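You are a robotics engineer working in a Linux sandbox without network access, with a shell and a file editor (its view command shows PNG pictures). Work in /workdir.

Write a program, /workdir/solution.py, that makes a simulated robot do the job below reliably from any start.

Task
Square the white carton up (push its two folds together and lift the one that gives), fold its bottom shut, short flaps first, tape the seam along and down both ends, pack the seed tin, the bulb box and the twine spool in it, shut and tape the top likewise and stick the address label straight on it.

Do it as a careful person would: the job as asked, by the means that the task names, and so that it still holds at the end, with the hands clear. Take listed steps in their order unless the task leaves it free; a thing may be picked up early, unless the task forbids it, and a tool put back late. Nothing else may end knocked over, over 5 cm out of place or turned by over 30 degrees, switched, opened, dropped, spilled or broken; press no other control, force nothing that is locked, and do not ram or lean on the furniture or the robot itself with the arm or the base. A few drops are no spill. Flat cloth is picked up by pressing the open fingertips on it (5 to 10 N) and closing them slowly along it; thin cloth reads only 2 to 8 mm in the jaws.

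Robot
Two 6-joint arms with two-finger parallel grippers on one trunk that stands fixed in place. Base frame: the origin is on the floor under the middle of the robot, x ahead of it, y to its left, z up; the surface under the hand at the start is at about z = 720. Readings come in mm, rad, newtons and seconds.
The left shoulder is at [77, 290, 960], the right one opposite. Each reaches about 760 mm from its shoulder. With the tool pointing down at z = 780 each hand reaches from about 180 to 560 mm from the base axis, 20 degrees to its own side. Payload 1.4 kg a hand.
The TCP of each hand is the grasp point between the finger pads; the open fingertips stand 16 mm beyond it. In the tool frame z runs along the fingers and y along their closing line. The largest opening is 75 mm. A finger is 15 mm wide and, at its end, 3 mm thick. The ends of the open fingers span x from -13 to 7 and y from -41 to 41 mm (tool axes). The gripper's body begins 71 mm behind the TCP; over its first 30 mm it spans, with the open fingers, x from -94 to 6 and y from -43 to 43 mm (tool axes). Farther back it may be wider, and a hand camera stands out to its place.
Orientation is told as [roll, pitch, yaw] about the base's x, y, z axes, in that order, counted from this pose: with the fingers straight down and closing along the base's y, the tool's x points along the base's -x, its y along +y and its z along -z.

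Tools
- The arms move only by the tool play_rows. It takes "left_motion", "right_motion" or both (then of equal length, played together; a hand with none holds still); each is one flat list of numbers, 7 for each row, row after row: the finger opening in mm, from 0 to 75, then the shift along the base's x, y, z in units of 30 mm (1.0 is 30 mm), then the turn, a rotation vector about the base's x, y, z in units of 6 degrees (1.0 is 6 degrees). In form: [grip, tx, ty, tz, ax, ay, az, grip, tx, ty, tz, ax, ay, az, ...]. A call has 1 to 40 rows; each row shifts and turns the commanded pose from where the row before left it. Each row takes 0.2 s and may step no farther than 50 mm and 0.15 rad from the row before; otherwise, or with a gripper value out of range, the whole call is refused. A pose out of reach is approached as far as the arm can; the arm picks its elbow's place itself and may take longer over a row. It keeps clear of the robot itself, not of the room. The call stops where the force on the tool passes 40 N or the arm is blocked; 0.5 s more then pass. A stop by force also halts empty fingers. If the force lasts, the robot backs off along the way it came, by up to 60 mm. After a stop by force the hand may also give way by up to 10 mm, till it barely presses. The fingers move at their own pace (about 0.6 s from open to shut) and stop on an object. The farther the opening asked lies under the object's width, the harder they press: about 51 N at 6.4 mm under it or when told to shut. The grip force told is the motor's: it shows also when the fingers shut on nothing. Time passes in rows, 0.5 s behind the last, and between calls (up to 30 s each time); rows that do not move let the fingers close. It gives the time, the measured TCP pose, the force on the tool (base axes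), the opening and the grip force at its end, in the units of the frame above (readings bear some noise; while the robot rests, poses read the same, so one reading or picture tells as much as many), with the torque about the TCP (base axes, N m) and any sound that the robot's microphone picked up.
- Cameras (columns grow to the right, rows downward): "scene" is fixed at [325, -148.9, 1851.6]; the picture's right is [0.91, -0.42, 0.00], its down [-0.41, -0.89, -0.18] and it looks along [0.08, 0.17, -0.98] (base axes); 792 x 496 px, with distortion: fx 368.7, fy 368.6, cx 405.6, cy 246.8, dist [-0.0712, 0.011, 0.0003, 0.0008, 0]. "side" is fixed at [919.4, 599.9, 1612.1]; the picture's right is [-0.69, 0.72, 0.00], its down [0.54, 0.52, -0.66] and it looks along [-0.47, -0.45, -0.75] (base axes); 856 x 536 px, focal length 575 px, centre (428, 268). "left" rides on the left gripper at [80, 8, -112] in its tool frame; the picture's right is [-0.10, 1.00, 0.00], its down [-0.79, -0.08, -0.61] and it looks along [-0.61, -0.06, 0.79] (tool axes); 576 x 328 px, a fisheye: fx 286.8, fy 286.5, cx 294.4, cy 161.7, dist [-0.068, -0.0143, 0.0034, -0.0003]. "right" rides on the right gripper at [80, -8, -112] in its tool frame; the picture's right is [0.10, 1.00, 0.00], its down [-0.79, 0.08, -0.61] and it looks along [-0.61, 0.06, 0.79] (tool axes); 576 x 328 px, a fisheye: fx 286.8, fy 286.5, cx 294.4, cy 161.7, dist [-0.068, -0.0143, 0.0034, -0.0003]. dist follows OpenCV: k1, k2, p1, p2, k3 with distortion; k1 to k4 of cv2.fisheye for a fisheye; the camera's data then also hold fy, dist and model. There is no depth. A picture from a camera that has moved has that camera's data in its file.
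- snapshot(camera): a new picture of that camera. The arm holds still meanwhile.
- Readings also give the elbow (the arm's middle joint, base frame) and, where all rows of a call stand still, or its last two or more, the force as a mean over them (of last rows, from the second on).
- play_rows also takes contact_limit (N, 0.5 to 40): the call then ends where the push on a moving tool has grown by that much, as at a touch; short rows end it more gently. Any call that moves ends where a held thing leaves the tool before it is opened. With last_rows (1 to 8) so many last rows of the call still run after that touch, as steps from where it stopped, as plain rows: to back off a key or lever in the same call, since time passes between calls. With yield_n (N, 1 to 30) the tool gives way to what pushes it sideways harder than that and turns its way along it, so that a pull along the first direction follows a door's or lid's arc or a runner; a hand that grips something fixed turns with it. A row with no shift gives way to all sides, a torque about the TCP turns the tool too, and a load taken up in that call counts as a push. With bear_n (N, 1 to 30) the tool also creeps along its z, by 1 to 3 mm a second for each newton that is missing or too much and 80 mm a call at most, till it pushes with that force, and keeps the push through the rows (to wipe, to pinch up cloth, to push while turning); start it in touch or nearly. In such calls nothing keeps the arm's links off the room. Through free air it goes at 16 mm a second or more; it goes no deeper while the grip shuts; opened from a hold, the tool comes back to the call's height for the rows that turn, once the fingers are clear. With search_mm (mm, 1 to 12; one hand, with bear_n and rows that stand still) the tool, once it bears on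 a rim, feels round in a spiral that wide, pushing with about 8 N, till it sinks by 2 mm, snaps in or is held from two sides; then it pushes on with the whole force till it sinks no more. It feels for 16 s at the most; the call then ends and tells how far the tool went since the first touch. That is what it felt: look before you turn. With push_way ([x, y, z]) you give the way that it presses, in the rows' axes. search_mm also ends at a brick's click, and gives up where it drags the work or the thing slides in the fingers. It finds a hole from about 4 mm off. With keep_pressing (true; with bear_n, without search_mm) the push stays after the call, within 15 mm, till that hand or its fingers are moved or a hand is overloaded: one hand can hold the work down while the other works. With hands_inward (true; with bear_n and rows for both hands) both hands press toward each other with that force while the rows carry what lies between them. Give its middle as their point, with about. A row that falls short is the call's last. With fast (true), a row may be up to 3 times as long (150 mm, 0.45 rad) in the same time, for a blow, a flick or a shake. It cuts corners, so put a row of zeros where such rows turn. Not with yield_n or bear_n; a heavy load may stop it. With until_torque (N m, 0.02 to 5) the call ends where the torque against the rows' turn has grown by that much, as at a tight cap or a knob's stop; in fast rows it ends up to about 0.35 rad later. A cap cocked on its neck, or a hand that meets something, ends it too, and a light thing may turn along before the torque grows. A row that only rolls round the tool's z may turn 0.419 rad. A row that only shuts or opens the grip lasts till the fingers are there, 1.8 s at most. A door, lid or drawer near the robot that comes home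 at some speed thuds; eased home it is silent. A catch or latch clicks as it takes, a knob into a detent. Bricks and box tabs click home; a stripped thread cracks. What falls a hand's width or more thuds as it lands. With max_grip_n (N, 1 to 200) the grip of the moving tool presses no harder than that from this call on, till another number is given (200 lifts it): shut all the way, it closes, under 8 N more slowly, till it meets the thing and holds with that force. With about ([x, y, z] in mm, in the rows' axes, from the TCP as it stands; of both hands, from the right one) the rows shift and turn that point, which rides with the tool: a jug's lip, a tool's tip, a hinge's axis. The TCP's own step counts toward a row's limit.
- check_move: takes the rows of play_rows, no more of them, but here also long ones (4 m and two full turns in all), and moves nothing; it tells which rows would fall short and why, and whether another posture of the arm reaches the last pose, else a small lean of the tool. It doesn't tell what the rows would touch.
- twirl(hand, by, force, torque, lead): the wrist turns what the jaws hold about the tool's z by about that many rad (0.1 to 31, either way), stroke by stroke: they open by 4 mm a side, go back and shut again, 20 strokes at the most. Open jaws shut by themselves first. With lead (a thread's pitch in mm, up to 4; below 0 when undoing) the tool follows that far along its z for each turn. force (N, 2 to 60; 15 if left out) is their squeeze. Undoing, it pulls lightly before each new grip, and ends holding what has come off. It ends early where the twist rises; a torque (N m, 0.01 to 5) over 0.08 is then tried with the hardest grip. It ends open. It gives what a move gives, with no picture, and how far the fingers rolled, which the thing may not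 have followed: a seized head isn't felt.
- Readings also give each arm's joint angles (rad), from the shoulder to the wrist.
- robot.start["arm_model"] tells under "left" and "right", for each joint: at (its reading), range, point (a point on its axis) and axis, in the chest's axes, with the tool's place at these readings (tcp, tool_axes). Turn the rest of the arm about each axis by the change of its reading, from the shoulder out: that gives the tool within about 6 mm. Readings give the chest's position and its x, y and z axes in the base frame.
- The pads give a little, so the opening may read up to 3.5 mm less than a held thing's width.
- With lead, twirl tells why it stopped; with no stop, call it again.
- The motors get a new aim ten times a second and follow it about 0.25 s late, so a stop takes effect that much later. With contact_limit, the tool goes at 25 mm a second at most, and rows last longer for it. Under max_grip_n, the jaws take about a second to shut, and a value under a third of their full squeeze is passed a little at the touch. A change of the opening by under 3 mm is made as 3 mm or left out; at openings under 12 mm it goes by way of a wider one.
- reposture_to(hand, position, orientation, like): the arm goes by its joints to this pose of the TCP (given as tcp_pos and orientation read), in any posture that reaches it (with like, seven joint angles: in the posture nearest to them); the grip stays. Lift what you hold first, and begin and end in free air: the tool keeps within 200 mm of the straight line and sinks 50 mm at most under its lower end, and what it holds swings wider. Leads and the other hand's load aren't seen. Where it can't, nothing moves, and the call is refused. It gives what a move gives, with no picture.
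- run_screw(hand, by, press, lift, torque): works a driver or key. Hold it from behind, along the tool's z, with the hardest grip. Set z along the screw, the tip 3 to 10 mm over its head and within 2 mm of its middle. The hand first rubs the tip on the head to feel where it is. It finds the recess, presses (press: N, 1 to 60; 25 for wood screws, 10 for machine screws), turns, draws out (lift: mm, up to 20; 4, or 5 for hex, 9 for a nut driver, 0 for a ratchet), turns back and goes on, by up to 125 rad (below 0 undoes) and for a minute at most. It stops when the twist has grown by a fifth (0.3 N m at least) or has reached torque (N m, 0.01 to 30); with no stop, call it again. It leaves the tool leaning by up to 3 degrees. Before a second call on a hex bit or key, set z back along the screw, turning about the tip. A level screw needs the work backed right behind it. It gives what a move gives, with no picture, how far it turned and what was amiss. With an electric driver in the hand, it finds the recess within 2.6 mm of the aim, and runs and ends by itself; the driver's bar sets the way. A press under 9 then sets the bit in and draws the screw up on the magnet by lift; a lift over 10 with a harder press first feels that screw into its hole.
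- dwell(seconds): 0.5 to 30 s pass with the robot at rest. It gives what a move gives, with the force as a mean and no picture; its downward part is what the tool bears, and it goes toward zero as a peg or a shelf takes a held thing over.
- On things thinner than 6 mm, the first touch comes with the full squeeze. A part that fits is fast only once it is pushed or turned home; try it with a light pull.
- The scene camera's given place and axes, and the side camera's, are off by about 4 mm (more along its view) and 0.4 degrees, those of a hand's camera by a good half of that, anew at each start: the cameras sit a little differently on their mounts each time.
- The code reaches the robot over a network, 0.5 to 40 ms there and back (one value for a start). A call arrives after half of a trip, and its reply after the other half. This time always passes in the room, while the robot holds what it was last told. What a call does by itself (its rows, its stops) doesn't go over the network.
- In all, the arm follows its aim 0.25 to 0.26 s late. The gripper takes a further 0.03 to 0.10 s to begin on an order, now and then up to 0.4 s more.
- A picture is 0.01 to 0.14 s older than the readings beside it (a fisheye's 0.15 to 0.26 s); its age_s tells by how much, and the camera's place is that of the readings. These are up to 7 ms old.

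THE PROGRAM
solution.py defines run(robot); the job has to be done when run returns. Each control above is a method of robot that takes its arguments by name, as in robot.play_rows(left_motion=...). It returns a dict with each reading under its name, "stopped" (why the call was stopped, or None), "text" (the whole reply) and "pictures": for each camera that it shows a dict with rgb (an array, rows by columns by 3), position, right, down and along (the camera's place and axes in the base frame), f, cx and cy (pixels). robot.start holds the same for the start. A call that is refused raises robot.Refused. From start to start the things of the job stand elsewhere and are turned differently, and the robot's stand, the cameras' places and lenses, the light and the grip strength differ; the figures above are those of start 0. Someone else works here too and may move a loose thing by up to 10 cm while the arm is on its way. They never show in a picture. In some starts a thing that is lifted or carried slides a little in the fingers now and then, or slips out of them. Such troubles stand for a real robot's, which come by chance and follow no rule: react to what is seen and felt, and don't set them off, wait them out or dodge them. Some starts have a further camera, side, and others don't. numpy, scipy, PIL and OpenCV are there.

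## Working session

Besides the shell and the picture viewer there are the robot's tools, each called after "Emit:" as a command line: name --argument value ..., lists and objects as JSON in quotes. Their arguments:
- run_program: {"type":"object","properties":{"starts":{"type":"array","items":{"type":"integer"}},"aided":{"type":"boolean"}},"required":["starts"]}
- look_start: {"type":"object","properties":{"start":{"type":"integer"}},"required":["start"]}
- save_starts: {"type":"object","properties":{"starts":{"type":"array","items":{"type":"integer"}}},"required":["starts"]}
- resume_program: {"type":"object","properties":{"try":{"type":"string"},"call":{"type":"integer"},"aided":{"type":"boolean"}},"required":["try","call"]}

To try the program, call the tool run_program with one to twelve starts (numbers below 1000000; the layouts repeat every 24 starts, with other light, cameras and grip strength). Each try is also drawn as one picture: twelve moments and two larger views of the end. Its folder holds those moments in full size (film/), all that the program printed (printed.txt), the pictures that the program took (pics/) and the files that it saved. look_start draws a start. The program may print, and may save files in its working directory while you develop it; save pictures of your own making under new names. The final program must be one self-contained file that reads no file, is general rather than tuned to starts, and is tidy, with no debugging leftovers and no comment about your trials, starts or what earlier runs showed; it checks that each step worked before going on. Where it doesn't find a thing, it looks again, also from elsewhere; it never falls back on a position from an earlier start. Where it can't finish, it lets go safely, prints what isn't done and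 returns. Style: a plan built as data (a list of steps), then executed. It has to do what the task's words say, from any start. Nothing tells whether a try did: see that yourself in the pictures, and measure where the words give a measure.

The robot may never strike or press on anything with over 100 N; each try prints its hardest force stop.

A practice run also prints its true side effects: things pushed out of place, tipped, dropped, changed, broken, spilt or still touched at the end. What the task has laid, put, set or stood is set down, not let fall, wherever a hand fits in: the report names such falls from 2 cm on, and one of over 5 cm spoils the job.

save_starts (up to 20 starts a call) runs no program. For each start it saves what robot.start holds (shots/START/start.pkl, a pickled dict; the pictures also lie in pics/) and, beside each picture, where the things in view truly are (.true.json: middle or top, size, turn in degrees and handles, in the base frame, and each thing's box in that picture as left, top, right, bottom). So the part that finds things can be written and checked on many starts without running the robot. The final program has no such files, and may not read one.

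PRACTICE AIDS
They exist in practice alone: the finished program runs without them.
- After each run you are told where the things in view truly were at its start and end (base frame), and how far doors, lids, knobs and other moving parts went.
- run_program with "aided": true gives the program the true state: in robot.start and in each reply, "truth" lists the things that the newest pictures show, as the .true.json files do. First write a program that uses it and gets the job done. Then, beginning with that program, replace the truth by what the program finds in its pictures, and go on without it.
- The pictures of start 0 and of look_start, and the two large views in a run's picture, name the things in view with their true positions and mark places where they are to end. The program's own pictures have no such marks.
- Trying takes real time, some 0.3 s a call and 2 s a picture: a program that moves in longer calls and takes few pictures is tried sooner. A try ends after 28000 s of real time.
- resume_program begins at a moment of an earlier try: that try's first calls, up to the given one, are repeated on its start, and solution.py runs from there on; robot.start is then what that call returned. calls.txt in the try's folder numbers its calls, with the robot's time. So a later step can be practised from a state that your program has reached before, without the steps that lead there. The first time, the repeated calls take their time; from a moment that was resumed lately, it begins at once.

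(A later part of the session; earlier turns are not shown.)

```bash
cd /workdir/dev/src; sed -n 1,390p 55_steps.py
```

```text
# ---------------------------------------------------------------- the steps

# Where the carton stands for folding and taping, for turning over and for packing: there both arms reach best.
FOLDING, FLIPPING, PACKING = on_table(485, 20, 44), on_table(465, 0, 90), on_table(440, -25, 40)
ELBOW_ROOM = block(np.eye(4), (300, 660), (-235, 250), (TABLE, TABLE + 60))
FLOOR = 6 - HEIGHT / 2


def pinch(carton, index, angle, along, heading, lean, up=40.0, out=0.0):
    """The fingers astride a flap."""
    return carton.flap(index, angle) @ tool((0, along, up), heading, lean) @ shift(z=-out)


def short_pinch(carton, arm, lean, out=0.0):
    """The fingers astride the short flap on the arm's own side; drawn back, they point away from the shoulder."""
    hand = pinch(carton, 1 - arm.side, 0, 8 * arm.side, -90 * arm.side, lean, 50, out)
    tilt = out / 2.4 * hand[:2, 1] @ unit(arm.base[:2] - hand[:2, 3])
    return hand @ shift(z=FINGERTIP) @ rx(tilt) @ shift(z=-FINGERTIP)


def flap_push(carton, index, angle, up, along):
    """A point on a creased flap's outer face, and the push that holds the flap at that angle."""
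    flap = carton.flap(index, angle)
    moment = (250, 320)[index % 2] * np.clip((angle - carton.flaps[index]) / 29, 0, 1)
    return carry(flap, [3, along, up]), -flap[:3, 0] * moment / up


def pin(flat, y, z):
    return flat @ tool((-65, y, z), 80, 35, -80)


def hook(flat, angle):
    """The open hand over the carton, with one finger slanting in under the fold that is lifted to an angle."""
    fold = (28 + 150 * cos(angle), -26, 150 * sin(angle) - angle / 10)
    return flat @ tool(fold, 180, np.interp(angle, [0, 7, 18, 90, 140], [17, 32, 42, 46, 60]), -90) @ shift(y=35)


def spindle(carton, arm, up, roll, apart=0.0):
    """The shut fingertips on the end wall on the arm's own side, with the carton raised and rolled between them."""
    pivot = shift(z=up) @ carton.wall(1 - arm.side) @ shift(1.5 + apart, -4 * arm.side, -25)
    askew = bearing(pivot[:, 0]) - bearing(carton.pose[:2, 3] - (60, 0)) - 90 * arm.side
    return pivot @ rz(-askew / 2) @ rx(-45 * arm.side) @ tool((0, 0, 0), 180, 71 - apart / 2, arm.side * (165 - roll))


def holding(carton, turn=48, tilt=75):
    """The shut fingertips on the top, well beside the seam."""
    return carton.seam @ tool((-55, -60, 1), turn, tilt)


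def top_grasp(name, turn, tilt, lean=0.0, along=0.0):
    """The hand across the top of a thing, in the thing's frame."""
    return rz(turn) @ shift(along, 0, SIZES[name][2] - 17) @ rx(lean) @ tool((0, 0, 0), 0, tilt)


def gun_grasp(along, tilt, turn):
    """The hand across the gun's handle, in the gun's frame."""
    return shift(along, HANDLE) @ rz(turn) @ ry(180 - tilt)


CARRYING, TAPING = gun_grasp(-206, 15, 0), gun_grasp(-186, -5, 180)
# The hand is nearly as long as the carton; its tilt and the place of its grip bring a box to the far end.
BOX_GRIPS = [(turn, tilt, 0, along) for tilt, along in ((8, -26), (12, -18), (4, -34)) for turn in (0, 180)]
SPOOL_GRIPS = [(turn, -16) for turn in range(0, 360, 15)]
HOLDS = ((48, 75), (48, 65), (40, 70), (48, 55), (32, 70), (40, 55), (24, 65))
ROLLING = ((50, 0), (55, 30), (50, 60), (40, 90), (28, 135), (10, 184), (-27, 184))


def stuffing(name):
    """Balls that fill a thing's lower half."""
    if name == GUN:
        return moved(GUN_REST, GUN_SHAPE)
    x, y = np.array(SIZES[name][:2]) / (2.6 if name == SPOOL else 2) - 8
    return np.c_[cuboid((-x, x), (-y, y), [10]), np.full(9, 10)]


class Job(Bench):
    """The steps of the job. Each looks first, may be begun anew, and raises Failed unless it has worked."""

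    def __init__(self, robot):
        super().__init__(robot)
        self.homes = {}     # where each thing was first taken from
        self.gun_park = self.flat_goal = self.folding = self.flipping = self.packing = None
        self.weight = 1.7   # the carton's, in N
        self.rise = 0.0     # how much higher than reckoned the gun's roller meets the carton

    def recover(self):
        """Back out of any touch, put back what is still held, and draw the arms in."""
        for arm in self.arms:
            if arm.taken is None or arm.width < 10:
                arm.unload()
            if not arm.parked:
                here = arm.pose
                with suppress(Failed):
                    self.move({arm: Order(here, None if arm.taken or arm.width < 0.5 else min(75, arm.width + 20)), "rows": 3})
                    self.move({arm: shift(z=70) @ here if arm.taken else shift(z=15) @ here @ shift(z=-55)}, speed=60)
        for arm in self.arms:
            if arm.taken:
                self.set_down(arm, *arm.taken)
        self.park()

    # ---- loose things

    def close_on(self, arm, name, grasp, width, force):
        """Come down on a thing from just above it, grip it and lift it."""
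        pose = self.things[name] @ grasp
        self.move({arm: pose @ shift(z=-58), "speed": 100}, {arm: pose @ shift(z=-30)}, speed=50)
        self.settle(arm, within=2)
        self.move({arm: pose}, speed=30)
        if arm.lag @ pose[:3, 2] > 9:
            raise Failed(f"a finger came down on the {name}")
        self.shut(force, arm)
        if abs(arm.width + 1 - width) > 5:
            raise Failed(f"the {name} is not in the fingers")
        self.homes.setdefault(name, self.things[name])
        arm.taken = name, self.things.pop(name), grasp
        arm.held = moved(inverse(grasp), stuffing(name))
        arm.load = WEIGHTS[name], carry(inverse(grasp), (-125, 42, 29) if name == GUN else (0, 0, 18))
        self.move({arm: shift(z=65) @ pose}, speed=70)

    def pick(self, arm, name, grips):
        """Take a small thing, after a close look at it; tell by which of the grips."""
        for _ in range(4):
            pose = self.things[name]
            grip = arm.choose(grips, lambda g: [shift(z=z) @ pose @ top_grasp(name, *g) for z in (0, 65)], 75,
                              self.obstacles(name), 7)
            grasp = top_grasp(name, *grip)
            self.go({arm: Order(pose @ grasp @ shift(22, 0, -105), 75)})
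            seen = find_thing(self.glance(arm)[0], name)
            if seen is None:
                self.park(arm)
                self.see(name)
                continue
            turn = wrap(difference(pose, seen)[5], 180) * (name != SPOOL)
            self.things[name] = on_table(*seen[:2, 3], bearing(pose[:, 0]) + turn)
            if norm((seen - pose)[:2, 3]) < 18 and abs(turn) < 8:
                self.close_on(arm, name, grasp, SIZES[name][1], 12)
                return grip
        raise Failed(f"the {name} could not be taken")

    def set_down(self, arm, name, pose, grasp):
        hand = pose @ grasp
        self.go({arm: shift(z=65) @ hand}, 150)
        self.move({arm: shift(z=14) @ hand}, speed=80)
        arm.unload()
        self.move({arm: shift(z=-2) @ hand}, speed=25)
        self.move({arm: Order(grip=min(75, arm.width + 28)), "rows": 4}, {arm: shift(z=65) @ hand})
        self.things[name] = pose

    def shift_thing(self, arm, name, keep_free):
        """Move a small thing to a free place within easy reach."""
        old = self.things[name]
        grips = [grip[::-1] for grip in product((0, 8, -8, 18, -18), (0, 15, 30, 45), range(0, 360, 45 if name == SPOOL else 180))]
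        grasp = top_grasp(name, *self.pick(arm, name, grips))
        places = [on_table(x, arm.side * y, yaw) for x in range(400, 500, 20) for y in range(280, 541, 20)
                  for yaw in (90, -90, 45, -135, 135, -45, 0, 180)]
        places.sort(key=lambda place: norm((place - old)[:2, 3]))
        place = arm.choose(places, lambda p: [p @ grasp], 75, self.around() + keep_free, 22)
        self.set_down(arm, name, place, grasp)
        self.park(arm)
        self.see(name)

    def make_room(self, name):
        """Move a thing that lies in the way of the work, or too far off to be taken with the hand upright."""
        pose = self.see(name)
        ease = max(self.right.ease([shift(z=z) @ pose @ top_grasp(name, *grip) for z in (0, 65)], 75,
                                   self.around(name, TIN)) for grip in BOX_GRIPS)
        if gap(moved(pose, stuffing(name)), [ELBOW_ROOM]) < 0 or ease < 6:
            feeder = block(self.things[FEEDER], (-130, 90), (-95, 95), (0, 75))
            self.shift_thing(self.right, name, [ELBOW_ROOM, self.flat_block(self.flat), feeder])

    @staticmethod
    def flat_block(flat, swing=0):
        return block(flat, (-182 - swing, 182), (-128, 128), (0, 60))

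    # ---- the tape gun

    def take_gun(self, grasp):
        pose, grasp = self.see(GUN), GUN_REST @ grasp
        self.go({self.left: Order(pose @ grasp @ shift(z=-85), 60)})
        self.close_on(self.left, GUN, grasp, 22, 200)

    def clear_of_feeder(self, place, height, hands):
        """The place, swung round the robot until the carton and the right hand have room beside the feeder."""
        feeder = self.around(GUN, SPOOL, TIN, BULBS)

        def room(pose):
            corners = np.c_[carry(pose, cuboid((-LENGTH / 2, LENGTH / 2), (-WIDTH / 2, WIDTH / 2), [70])), np.full(9, 20)]
            return min(12, gap(corners, feeder), self.right.ease(hands(Carton(pose @ shift(z=height))), 0, feeder))
        return max((shift(60) @ rz(angle) @ shift(-60) @ place for angle in range(0, 19, 2)), key=room)

    def choose_places(self):
        """Where to work on the carton, and where to lay the gun so that the hand can take it either way round."""
        right = self.right
        self.flat_goal = right.choose([on_table(530, y, -90 - (y - 20) / 4) for y in range(40, 111, 10)],
                                      lambda flat: [hook(flat @ shift(22, 10), angle) for angle in (0, 7, 139)], 70,
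                                      self.around(GUN, SPOOL))
        self.folding = self.clear_of_feeder(FOLDING, HEIGHT / 2, lambda carton: [holding(carton)])
        self.packing = self.clear_of_feeder(PACKING, HEIGHT / 2, lambda carton: [short_pinch(carton, right, 20)])
        self.flipping = self.clear_of_feeder(FLIPPING, HEIGHT / 2 + FLAP,
                                             lambda carton: [spindle(carton, right, *stage) for stage in ROLLING])
        keep_free = [self.flat_block(self.flat), self.flat_block(self.flat_goal, 55),
                     block(self.flipping, (0, 255), (-100, 80), (0, 60))]
        places = [on_table(x, y, yaw) @ shift(195, -HANDLE) for y in range(420, 581, 20)
                  for x in range(380, 541, 20) for yaw in (-60, -45, -75, -30)]
        places = [p for p in places if carry(p, [-125, 42, 0])[1] < 540
                  and self.left.ease([p @ shift(z=z) @ g for z in (29, 94) for g in (CARRYING, TAPING)], 60, FIXED) > 8]
        for without in ((GUN,), (GUN, SPOOL)):
            rooms = [gap(moved(p, stuffing(GUN)), keep_free + self.around(*without)) for p in places]
            self.gun_park = places[np.argmax(np.minimum(rooms, 45))]
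            if max(rooms) > 25:
                break
        if SPOOL in without:
            self.shift_thing(self.left, SPOOL, keep_free + [block(self.gun_park, (-310, 20), (-25, 120), (0, 60))])

    def park_gun(self):
        self.take_gun(CARRYING)
        self.set_down(self.left, GUN, self.gun_park, GUN_REST @ CARRYING)
        self.park()

    def return_gun(self):
        self.take_gun(CARRYING)
        blocks = self.around() + (self.carton.panels() if self.carton else [])
        home = self.left.choose([shift(y=y) @ self.homes[GUN] for y in (0, 15, 30)],
                                lambda p: [p @ GUN_REST @ CARRYING], 50, blocks, 10)
        self.set_down(self.left, GUN, home, GUN_REST @ CARRYING)
        self.park()
        if not close(self.homes[GUN] @ shift(-141, 50), self.see(GUN) @ shift(-141, 50), 42, 20):
            raise Failed("the tape gun is not back in its place")

    # ---- opening the carton

    def slide(self, start, end, spots, height, inward, tilt, force):
        """Slide what lies at one pose to another, with the shut fingertips pressed on two spots of it."""
        def hands(part, up=0.0, press=0.0, drag=0.0):
            here, ahead = between(start, end, part), between(start, end, part + 0.01)
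            return {arm: Order(tool(carry(here, spot) + (height + up) * Z, -arm.side * inward, tilt), 0,
                               press * (drag * unit(carry(ahead, spot) - carry(here, spot)) - Z))
                    for arm, spot in zip(self.arms, spots)}
        self.go(hands(0, 70))
        self.move(hands(0, 15), {**hands(0, -2), "speed": 25}, {**hands(0, 0, force), "rows": 3})
        beyond = 1 + 6 / norm(carry(end, spots) - carry(start, spots), axis=1).max()
        self.move(*(hands(part, 0, force, 0.35) for part in np.linspace(0.01, beyond, 5)), speed=40)
        self.move(hands(1), hands(1, 60))
        self.park()

    def place_flat(self):
        rim = np.c_[FLAT_POINTS[~FLAT_LINES], np.zeros((~FLAT_LINES).sum())]
        for stroke in range(7):
            flat = self.see_flat()
            if close(flat, self.flat_goal, 12 + 2 * stroke, 4 + stroke / 2):
                return flat
            turn = np.clip(difference(flat, self.flat_goal)[5], -55, 55)

            def room(*poses):
                return min(gap(moved(between(a, b, part), rim), self.around())
                           for a, b in zip(poses, poses[1:]) for part in np.linspace(0.1, 1, 10))
            yaw, goal = bearing(flat[:, 0]), self.flat_goal[:2, 3]
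            ends = [on_table(x, y, yaw + part * turn) for part in (1, 0.3) for x, y in
                    [goal, *product((500, 470, 440), goal[1] + np.array([0, 30, -30, 60]))]]
            end = max(ends, key=lambda pose: min(12, room(flat, pose, self.flat_goal)))
            spots = [carry(rz(-yaw - difference(flat, end)[5] / 2), [0, 95 * arm.side, 0]) for arm in self.arms]
            self.slide(flat, end, spots, 8, 28, 25, 4 + stroke / 2)
        raise Failed("the flat carton would not slide to its place")

    def pin_down(self, flat):
        """Slip the left fingertips onto the narrow rim by which the lower layer sticks out, and press it down."""
        left = self.left
        table = self.touch(left, pin(flat, -140, 0), 10)
        self.move({left: pin(flat, -140, 0)})
        hover = table + 8
        for _ in range(5):
            self.move({left: pin(flat, -160, hover + 6)}, {left: pin(flat, -154, hover)}, {left: pin(flat, -131, hover)}, speed=30)
            self.settle(left)
            self.move({left: pin(flat, -118, hover)}, speed=12)
            too_low = left.tip[2] < TABLE + table + 4.3
            self.move({left: Order(pin(flat, -117, table + 3), push=-10 * Z), "rows": 4})
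            if not too_low and -0.7 < left.tip[2] - TABLE - table < 5.5:
                return
            hover += 1 if left.tip[2] < TABLE + table + 5.5 else -1
            self.move({left: pin(flat, -121, hover + 8)}, speed=30)
        raise Failed("the fingers missed the rim of the lower layer")

    def square_up(self):
        """Hold the lower layer down, push the fold that gives toward the other and lift it to well past square."""
        left, right = self.arms
        flat, start = self.see_lying()
        if start > 68:
            return
        if not start and not close(flat, self.flat_goal, 30, 9):
            flat = self.place_flat()
        inward = -flat[:3, 0]
        right.point = np.array([0, -35, FINGERTIP])

        def behind(back, up):
            return shift(*-back * inward + up * Z) @ hook(flat, start)

        def lifted(angle, force):
            return {right: Order(hook(flat, angle), push=force * inward), "speed": np.clip(angle, 25, 70)}
        self.go({left: Order(pin(flat, -145, 60), 0), right: Order(behind(14, 80), 70)})
        self.pin_down(flat)
        self.move({right: behind(14, 8)}, {right: Order(behind(12, 1), push=-2 * Z), "rows": 4}, speed=70)
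        self.move({left: Order(pin(flat, -117, 4), push=-17 * Z - 2 * inward),
                   right: Order(behind(-2, 1), push=6 * inward - Z), "rows": 6})
        self.move(*(lifted(angle, force) for angle, force in zip((7, 18, 32, 50, 72, 95, 117, 139), (6, 6, 4, 3, 2, 2, 2, 2))
                    if angle > start))
        self.move(*(lifted(angle, 0) for angle in (123, 107, 91, 75)))
        self.move({right: shift(z=70) @ hook(flat, 72)}, {left: pin(flat, -135, 15), "speed": 60}, {left: pin(flat, -160, 70)})
        right.unload()
        self.carton = lying_carton(flat, 79)
        self.park()
        if self.see_lying()[1] < 68:
            raise Failed("the carton did not open")

    def grip_short_flaps(self, carton, leans):
        self.go({arm: Order(short_pinch(carton, arm, leans[arm], 48), 40) for arm in self.arms})
        self.move({arm: short_pinch(carton, arm, leans[arm]) for arm in self.arms}, speed=60)
        self.shut(25, *self.arms)
        self.check_flaps(*self.arms)
        for arm in self.arms:
            arm.load = (self.weight / 2, Z * 100)

    @staticmethod
    def check_flaps(*arms):
        if any(not 0.8 < arm.width < 9 for arm in arms):
            raise Failed("a flap is not in the fingers")

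    def bring(self, poses, leans, speed=55.0):
        self.move(*({arm: short_pinch(Carton(pose), arm, leans[arm]) for arm in self.arms} for pose in poses), speed=speed)
        self.carton = self.carton._replace(pose=poses[-1])

    def release_short_flaps(self, pose, leans):
        for arm in self.arms:
            arm.unload()
        self.bring([pose], leans, 30)
        self.move({**{arm: Order(grip=50) for arm in self.arms}, "rows": 3},
                  {arm: short_pinch(Carton(pose), arm, leans[arm], 48) for arm in self.arms})
        self.park()

    def stand_up(self):
        """Tip the lying carton onto its top flaps, by its short bottom flaps."""
        lying = self.see_carton()
        if lying.pose[2, 2] > 0.5:
            return
        foot = lying.wall(LEFT)[:3, 3]
        start, end = on_table(*foot[:2], bearing(lying.pose[:, 0])), on_table(465, 10, 90)

        def tipped(angle, up=6):
            return between(start, end, angle / 90) @ shift(z=76 * cos(angle) + 127 * sin(angle) + up) @ rx(angle - 90)
        leans = dict.fromkeys(self.arms, -30)
        self.grip_short_flaps(lying, leans)
        self.outcomes = [lying, Carton(tipped(90, -1), 87)]
        self.bring([tipped(angle) for angle in (0, 15, 30, 48)] + [tipped(48, 0)], leans)
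        for arm in self.arms:
            leans[arm] = 20
            self.move({arm: Order(grip=25), "rows": 3}, {arm: short_pinch(Carton(tipped(48, 0)), arm, 20)}, speed=100)
            self.shut(25, arm)
        self.bring([tipped(angle) for angle in (60, 75, 90)], leans)
        self.release_short_flaps(tipped(90, -1), leans)
        if self.see_carton().pose[2, 2] < 0.5:
            raise Failed("the carton fell back on its side")

    def turn(self, place):
        """Take the standing carton to a place by its short flaps."""
        for _ in range(5):
            carton = self.see_carton()
            goal = shift(z=carton.pose[2, 3] - TABLE) @ place
            if close(carton.pose, goal, 16, 4):
                return
            for part in (1, 0.6, 0.35):
                way = [shift(z=6) @ between(carton.pose, goal, part * step) for step in np.linspace(0, 1, 6)]

                def path(arm, lean):
                    return [short_pinch(Carton(pose), arm, lean, out) for pose in way for out in (0, 48)]
                leans = {arm: arm.choose((20, 32, 8, 44, -5, 55, -18, -30), lambda lean: path(arm, lean), 40, FIXED + self.around())
                         for arm in self.arms}
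                if min(arm.ease(path(arm, leans[arm]), 40, FIXED) for arm in self.arms) > 5:
                    break
            self.grip_short_flaps(carton, leans)
            self.outcomes = [carton, carton._replace(pose=shift(z=-6) @ way[-1])]
            self.bring(way, leans)
            self.release_short_flaps(shift(z=-6) @ way[-1], leans)
        raise Failed("the carton would not come to its place")

    # ---- folding

    def roll_flap(self, arm, index, grips, peak, rest, out, midway=()):
        """Crease a flap by turning it between the finger pads, which loads the carton with no push."""
        carton, start = self.carton, self.carton.flaps[index]

        def hand(grip, angle, out=0.0):
```

```bash
cd /workdir/dev/src; sed -n 391,770p 55_steps.py
```

```text
            return pinch(carton, index, angle, *grip, out)
        grip = arm.choose(grips, lambda g: [hand(g, start, out), hand(g, start), hand(g, peak / 2), hand(g, peak),
                                            hand(g, rest, out)], 24, FIXED + self.around(), 9)
        self.go({arm: Order(hand(grip, start, out), 40)})
        self.move({arm: hand(grip, start)}, speed=60)
        self.shut(40, arm)
        self.check_flaps(arm)
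        legs = [{arm: Order(hand(grip, angle), push=-2 * Z), "speed": 65} for angle in np.linspace(start, peak, 7)[1:]]
        self.move(*legs[:4])
        if norm(arm.lag) > 17:
            self.move(*legs[2::-1], {arm: hand(grip, start)}, {arm: Order(grip=40), "rows": 3}, {arm: hand(grip, start, out)})
            raise Failed("a flap jams")
        self.move(*midway, *legs[4:])
        self.move({arm: hand(grip, (peak + rest) / 2)}, {arm: hand(grip, rest)}, {arm: Order(grip=22), "rows": 3},
                  {arm: hand(grip, rest, out)}, speed=85)
        self.carton = carton.folded({index: rest})

    def crease_short_flaps(self):
        self.turn(self.folding)
        for index, along, heading, leans in ((FAR, -10, -90, (35, 45, 25)), (NEAR, 0, 90, (25, 35, 15))):
            if self.carton.flaps[index] < 12:
                self.roll_flap(self.left, index, [(along, heading, lean, 40) for lean in leans], 47, 22, 55)
        self.park()
        if min(self.see_carton().flaps[:4:2]) < 10:
            raise Failed("a short flap took no crease")

    def press_flaps(self, fingers, peak, rest):
        """Press creased flaps far down, so that they spring back less; the hands' pushes on the carton cancel.

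        For each arm, fingers has its flap, the place along it, the hand's heading and roll, and its least tilt.
        Without a flap of its own, the left hand braces the left wall.
        """
        carton, flaps = self.see_carton(), {arm: finger[0] for arm, finger in fingers.items()}
        start, extra = min(carton.flaps[index] for index in flaps.values()), dict.fromkeys(fingers, 0.0)
        if start > rest - 8:
            return

        def hands(angle, up=0.0, share=1.0):
            orders = {}
            for arm, (index, along, turn, roll, least) in fingers.items():
                point, push = flap_push(carton, index, angle, np.interp(angle, (55, 85), (60, 51)), along)
                hand = tool(point + up * Z, bearing(carton.pose[:, 0]) + turn, np.clip(105 - angle, least, 53), roll)
                orders[arm] = Order(hand, 0, share * (push + extra[arm] * unit(push)))
            brace = carton.wall(LEFT) @ tool((3 + up / 1.5, -5, 38 + up), 180, 60)
            return {self.left: Order(brace, 0, orders[self.right].push * [-1, -1, 0]), **orders}
        self.go(hands(start - 14, 45))
        self.move(hands(start - 14), {**hands(start + 2), "speed": 40})
        for angle in np.arange(peak, start + 6, -12)[::-1]:
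            for _ in range(3):
                self.move(hands(angle), speed=40)
                behind = {arm: -arm.lag @ carton.flap(index, angle)[:3, 0] for arm, index in flaps.items()}
                extra = {arm: np.clip(extra[arm] + 0.12 * behind[arm], -2.5, 3) for arm in flaps}
                if max(behind.values()) < 6:
                    break
        self.move(*(hands(angle, share=0) for angle in (rest + 25, rest + 5, rest - 15)), hands(rest - 15, 50, 0))
        self.carton = carton.folded(dict.fromkeys(flaps.values(), rest))
        self.park()
        if min(np.take(self.see_carton().flaps, list(flaps.values()))) < rest - 12:
            raise Failed("the flaps spring up too far")

    def press_short_flaps(self):
        self.press_flaps({self.left: (FAR, 0, 250, 15, 30), self.right: (NEAR, 0, 0, 0, 28)}, 108, 55)

    def tuck_short_flaps(self):
        """Hold both short flaps down with the open left hand, and lay the right long flap over them."""
        left, right = self.arms
        carton = self.see_carton()
        heading, (far_rest, _, near_rest) = bearing(carton.pose[:, 0]), carton.flaps[:3]
        if min(far_rest, near_rest) > 68 and carton.flaps[RIGHT] > 17:
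            return

        def near(angle, up=0.0):
            point, push = flap_push(carton, NEAR, angle, 45, -5)
            return Order(tool(point + up * Z, heading + 5, 55), 0, 0.8 * push)

        def far(angle, reach=56, up=0.0):
            point, push = flap_push(carton, FAR, angle, reach, 5)
            return Order(tool(point + up * Z, heading - 90, 32) @ shift(y=-39), 75, 0.8 * push)
        left.point = np.array([0, 39, FINGERTIP])
        self.go({left: far(far_rest - 10, up=35), right: near(near_rest - 10, 35)})
        self.move({right: near(near_rest - 10)}, {right: near(72)}, {right: near(87)}, speed=50)
        self.move({left: far(far_rest - 8)}, {left: far(68, 61)}, {left: far(79, 66)}, speed=40)
        self.settle(left, within=3)
        self.move({left: far(93, 67)}, speed=25)
        left.unload()
        self.move({right: near(70).to}, {right: shift(*-110 * carton.pose[:3, 0]) @ near(70, 30).to})
        self.glimpse({FAR: 86, NEAR: 86})
        if min(self.carton.flaps[:4:2]) < 70 or abs((inverse(carton.pose) @ self.carton.pose)[0, 3]) > 14:
            raise Failed("a short flap slipped past the fingers")
        self.carton = carton.folded({FAR: 88, NEAR: 88})
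        self.roll_flap(right, RIGHT, [(-76, 90, lean, 42) for lean in (70, 64, 58)], 66, 31, 70,
                       [{left: shift(z=up) @ left.goal @ shift(z=-60)} for up in (0, 50)])
        self.park()
        flaps = self.see_carton().flaps
        if min(flaps[FAR], flaps[NEAR]) < 65 or flaps[RIGHT] < 18:
            raise Failed("the short flaps did not stay down")

    def fold_long_flaps(self):
        """Press the right long flap down, crease the left one, and press both flat, so that they stay as a low roof."""
        finger = {self.right: (RIGHT, 5, 0, 0, 53)}
        if self.carton.flaps[LEFT] < 22:
            self.press_flaps(finger, 93, 46)
            self.roll_flap(self.right, LEFT, [(72, -90, lean, 48) for lean in (70, 62, 54, 46)], 70, 36, 90)
            self.park()
            if self.see_carton().flaps[LEFT] < 22:
                raise Failed("the left long flap took no crease")
        self.press_flaps({self.left: (LEFT, -20, -90, 0, 50), **finger}, 93, 46)

    # ---- taping

    def roller(self, along, up, pitch, push=(0, 0), speed=40.0):
        """A leg that takes the gun's roller to a place in the plane of the seam, its handle ahead and raised."""
        seam = self.carton.seam
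        gun = seam @ shift(along, 3, up + self.rise - 11) @ ry(-pitch) @ rz(180) @ rx(90)
        return {self.left: Order(gun @ TAPING, push=push[0] * seam[:3, 0] + push[1] * Z), "rows": 2, "speed": speed}

    def land_roller(self, along, pitch):
        self.move(self.roller(along, 12, pitch, (0, -5.5), 15))
        self.rise = np.clip(self.rise - self.left.lag[2], -6, 14)

    def run_out(self):
        """Roll the tape on to the far end and down it, and cut it off. The roller goes round the edge out of touch."""
        at, down, back = self.roller, (0, -5.5), (-5, 0)
        self.move(at(57, 12, 45, down), at(101, 12, 25, down))
        self.move(at(101, 14, 25), at(123, 14, 20))
        self.move(at(123, -4, 20))
        self.move(at(117, -4, 20, back, 20))
        self.move(at(117, -55, 20, back))
        self.move(*(at(117, -52, pitch, (-4, 0)) for pitch in (35, 48, 60)))
        self.move(at(157, -45, 60), at(157, 80, 55, speed=100))

    def first_strip(self):
        """Squeeze the roof flat between the right hand's fingers, and tape its far half down."""
        seam, at = self.carton.seam, self.roller

        def astride(angle, force, up=0.0):
            hand = seam @ tool((-80, 0, 60 * cos(angle) + 2 + up), 0, 55)
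            return {self.right: Order(hand, min(75, 154 - 120 * sin(angle)), -force * Z)}
        self.go(astride(30, 0, 50))
        self.move(astride(30, 0, 15))
        self.move(*map(astride, range(40, 91, 10), (1, 3, 6, 9, 12, 15)), speed=30)
        if self.right.tip[2] > seam[2, 3] + 12:
            raise Failed("the long flaps do not shut")
        self.glimpse(dict.fromkeys(range(4), SHUT))
        self.go({self.left: at(17, 60, 45)[self.left]}, 150)
        self.move(at(17, 22, 45))
        self.land_roller(17, 45)
        self.run_out()
        self.move({self.right: shift(z=45) @ self.right.goal})

    def whole_strip(self):
        """Hold the carton down beside the seam, and tape from the near end over the seam to the far end."""
        at, on, down = self.roller, (5, 0), (0, -5.5)
        track = block(self.carton.seam, (-190, 190), (-35, 35), (-70, 250))
        hold = self.right.choose([holding(self.carton, *way) for way in HOLDS], lambda pose: [pose, shift(z=50) @ pose], 0,
                                 [track, *self.around()], 4)
        self.go({self.right: Order(shift(z=35) @ hold, 0)})
        self.touch(self.right, hold, 19)
        self.glimpse({})
        self.go({self.left: at(-137, 70, 70)[self.left]}, 150)
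        self.move(at(-132, -45, 75, speed=100), at(-117, -45, 75, on, 15), at(-117, -6, 75, on))
        self.move(at(-117, min(self.left.lag[2], 14) - 4, 75, on))
        self.move(at(-121, 0, 75), at(-121, 18, 70))
        self.move(at(-88, 18, 50))
        self.land_roller(-88, 50)
        self.move(at(-47, 12, 45, down))
        self.run_out()
        self.move({self.right: shift(z=50) @ hold})

    def seam_taped(self, start):
        picture = self.glimpse({})
        return taped(picture, self.carton.seam, range(start, 98, 3)) > 0.95

    def ends_taped(self):
        """Look at both end walls with the hand cameras."""
        walls = dict(zip(self.arms, map(self.carton.wall, (FAR, NEAR))))
        views = {arm: [arm.view(carry(wall, [0, 0, 25]), bearing(-wall[:, 0]) + arm.side * aside, tilt, 0, distance)
                       for aside in (30, 45, 58, 70) for tilt in (25, 35, 15) for distance in (260, 310)]
                 for arm, wall in walls.items()}
        self.go({arm: Order(arm.choose(views[arm], lambda view: [view], 75, self.obstacles(), 20), 75) for arm in self.arms})
        shares = [taped(picture, wall @ ry(90), range(-40, -16, 2))
                  for picture, wall in zip(self.glance(*self.arms), walls.values())]
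        self.park()
        return min(shares) > 0.9

    def tape(self):
        if self.carton.flaps[LEFT] == SHUT and not self.seam_taped(45):
            self.carton = self.carton.folded({LEFT: 46, RIGHT: 46})
        self.take_gun(TAPING)
        self.left.point = inverse(TAPING)[:3, 3]
        if self.see_carton().flaps[LEFT] != SHUT:
            self.first_strip()
        self.whole_strip()
        self.left.point = Z * FINGERTIP
        self.set_down(self.left, GUN, self.gun_park, GUN_REST @ TAPING)
        self.park()
        if not (self.seam_taped(-96) and self.ends_taped()):
            raise Failed("the tape has gaps")

    # ---- turning over and packing

    def line_up(self):
        """Slide the carton round on its top flaps until its ends face the two arms."""
        for _ in range(4):
            seam = self.see_carton().seam
            goal = shift(z=seam[2, 3] - TABLE) @ self.flipping
            if close(seam, goal, 20, 6):
                return self.carton
            self.slide(seam, goal, [(85, 40, 0), (-85, -40, 0)], 1, 40, 32, 4)
            self.carton = self.carton._replace(pose=shift(z=-HEIGHT / 2) @ goal)
        raise Failed("the carton would not slide round")

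    def turn_over(self):
        """Lift the carton between two fingertips on its ends, and roll it upright with them."""
        if self.see_carton().flaps[LEFT] != SHUT:
            return
        carton = self.line_up()

        def hands(up, roll, force=0.0, apart=0.0):
            return {arm: Order(spindle(carton, arm, up, roll, apart), 0, -force * carton.wall(1 - arm.side)[:3, 0])
                    for arm in self.arms}
        self.go(hands(60, 0, apart=55))
        self.move(hands(0, 0, apart=20), {**hands(0, 0), "speed": 30}, {**hands(0, 0, 7), "rows": 4})
        for arm in self.arms:
            arm.load = (self.weight / 2, arm.point)
        self.move(*(hands(up, roll, 7) for up, roll in ROLLING[:-1]), {**hands(*ROLLING[-1], 7), "speed": 40}, speed=65)
        for arm in self.arms:
            arm.unload()
        self.move({**hands(-27, 184), "rows": 3}, hands(10, 175, apart=45))
        self.carton = Carton(shift(z=2 - FLAP) @ carton.pose, 90, (0,) * 4 + (90,) * 4)
        self.park()
        if taped(self.scene(), carton.seam, range(-60, 60, 3)) > 0.5:
            self.carton = carton
            raise Failed("the carton did not turn")
        self.see_carton()

    def inside(self, name):
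        """Whether a thing shows on the floor of the open carton."""
        picture = self.glimpse({})
        points = grid(self.carton.pose @ shift(z=FLOOR + SIZES[name][2]), range(-100, 101, 4), range(-70, 71, 4)).reshape(-1, 3)
        points = points[in_sight(points, picture.pose[:3, 3], self.carton.panels())]
        mask = ndimage.binary_opening(TINTS[name](*balanced(picture)), np.ones((3, 3)))
        return 16 * read_at(mask, picture.project(points), 0).sum() > 650

    def lower_into(self, arm, grasp, along, across, lean):
        """Take a thing in through the middle of the opening and set it down at one side, with the hand leaning."""
        def hand(up, share=1.0, swing=0.0):
            place = shift(along * (0.6 + 0.4 * share), across * share, FLOOR + up + 28 * abs(sin(lean)))
            pose = self.carton.pose @ place @ rx(lean * share) @ grasp
            return {arm: nudged(pose, np.r_[0, 0, 0, swing * unit(np.cross(pose[:3, 3] - arm.base, Z))])}
        way = [hand(205, 0, 20), hand(110, 0.5, 7), hand(55)]
        self.go(way[0], 170)
        self.move(*way[1:], hand(12), speed=60)
        if arm.lag[2] < -15:
            self.move(*way[::-1], speed=60)
            raise Failed("the hand is stuck in the carton")
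        arm.unload()
        self.move(hand(-2), speed=25)
        self.move({arm: Order(grip=arm.width + 13), "rows": 4})
        self.move(*way[::-1], speed=90)
        self.park(arm)

    def pack(self, name, along, across, lean):
        """Pack a box lengthwise with the right hand, or the spool with the left."""
        self.turn(self.packing)
        if not self.inside(name):
            self.see(name)
            arm, grips = (self.left, SPOOL_GRIPS) if name == SPOOL else (self.right, BOX_GRIPS)
            grip = self.pick(arm, name, grips)
            self.lower_into(arm, top_grasp(name, 0, *grip[1:]), along, across, lean)
            if not self.inside(name):
                raise Failed(f"the {name} does not show in the carton")
        self.weight += WEIGHTS[name]

    # ---- the label

    def stick_label(self):
        """Peel the label off by its free end, lay it on the top, and dab it down with the other hand."""
        left, right = self.arms
        goal = self.see_carton().seam @ shift(0, -32, 1.5)
        label = self.see(LABEL) @ shift(z=SIZES[LABEL][2])
        pattern = face_view(self.scene(), label, 104, 66)

        def hand(frame, grip, up=0.0):
            pitch, heading, roll = grip
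            return frame @ shift(-46, 0, up) @ ry(pitch) @ tool((0, 0, 0), heading, 90, roll)

        def dab(along, up, force=0.0):
            return {left: Order(goal @ tool((along, 10, up), -105, 28), 0, -force * Z), "speed": 20 if force else 100}
        grip = right.choose(product((20, 28, 36, 44), (0, 20, -20, 40, -40), (-90, 90)),
                            lambda g: [hand(label @ shift(-35), g), hand(label, g), hand(label, g, 90),
                                       hand(goal, g, 70), hand(goal @ shift(-40), g, 4)],
                            24, FIXED + self.around(LABEL, FEEDER), 10)
        self.go({right: Order(hand(label @ shift(-45), grip, 50), 24)})
        self.move({right: hand(label @ shift(-35), grip)})
        self.settle(right, within=2)
        self.move({right: hand(label, grip)}, speed=30)
        self.shut(20, right)
        self.move({right: hand(label, grip, 50), "speed": 30}, {right: hand(label, grip, 110)}, speed=60)
        del self.things[LABEL]
        self.go({right: hand(goal @ shift(10), grip, 100)}, 120)
        if find_print(self.scene(), label, pattern) is not None:
            raise Failed("the label stayed on the feeder")
        self.move({right: hand(goal @ shift(11), grip, 55)}, speed=60)
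        self.move({right: hand(goal @ shift(4), grip, 25)}, {right: hand(goal, grip, 4)}, speed=30)
        self.go({left: dab(38, 60)[left]})
        self.move(dab(38, 15), dab(38, 0, 4))
        self.move(dab(38, 20), dab(-3, 15), dab(-3, 0, 7))
        self.move({right: Order(hand(goal, grip, 7), 8), "rows": 3}, {right: hand(goal @ shift(-40), grip, 7)}, speed=20)
        self.move({right: hand(goal @ shift(-60), grip, 50)})
        self.park(right)
        self.move(dab(-3, 20), dab(-40, 15), dab(-40, 0, 5))
        self.move(dab(-40, 60))
        self.park()
        turn = find_print(self.scene(), self.see_carton().seam, pattern)
        if turn is None or abs(turn) > 8:
            raise Failed("the label does not lie straight on the carton")


def closing(end):
    return [(f"crease the short {end} flaps", Job.crease_short_flaps),
            (f"fold the short {end} flaps", Job.press_short_flaps),
            (f"tuck the short {end} flaps in", Job.tuck_short_flaps),
            (f"fold the long {end} flaps", Job.fold_long_flaps),
            (f"tape the {end}", Job.tape)]


PLAN = [
    ("find the things", Job.survey),
    ("calibrate the arms", Job.calibrate_arms),
    ("make room beside the bulb box", Job.make_room, BULBS),
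    ("make room beside the seed tin", Job.make_room, TIN),
    ("choose the working places", Job.choose_places),
    ("lay the tape gun ready", Job.park_gun),
    ("slide the flat carton to its place", Job.place_flat),
    ("square the carton up", Job.square_up),
    ("stand it bottom up", Job.stand_up),
    *closing("bottom"),
    ("line the carton up", Job.line_up),
    ("turn it over", Job.turn_over),
    ("pack the seed tin", Job.pack, TIN, 44, 41, 16),
    ("pack the bulb box", Job.pack, BULBS, 44, -41, -16),
    ("pack the twine spool", Job.pack, SPOOL, -46, -21, -11),
    *closing("top"),
    ("put the tape gun back", Job.return_gun),
    ("stick the label on", Job.stick_label),
]


def attempt(job, what, step, *arguments, tries=4):
    """Do a step; after a failure, let go and begin it anew."""
    for left in reversed(range(tries)):
        try:
            return step(job, *arguments)
        except (Failed, job.robot.Refused) as trouble:
            print(f"Trying to {what}: {trouble}.")
            with suppress(Failed, job.robot.Refused):
                job.recover()
            if not left:
                raise Failed(trouble) from None


def run(robot):
    job = Job(robot)
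    for index, step in enumerate(PLAN):
        try:
            attempt(job, *step)
        except Failed:
            print("Not done:", "; ".join(what for what, *_ in PLAN[index:]))
            return
    print("The carton is packed, taped and labelled.")
```

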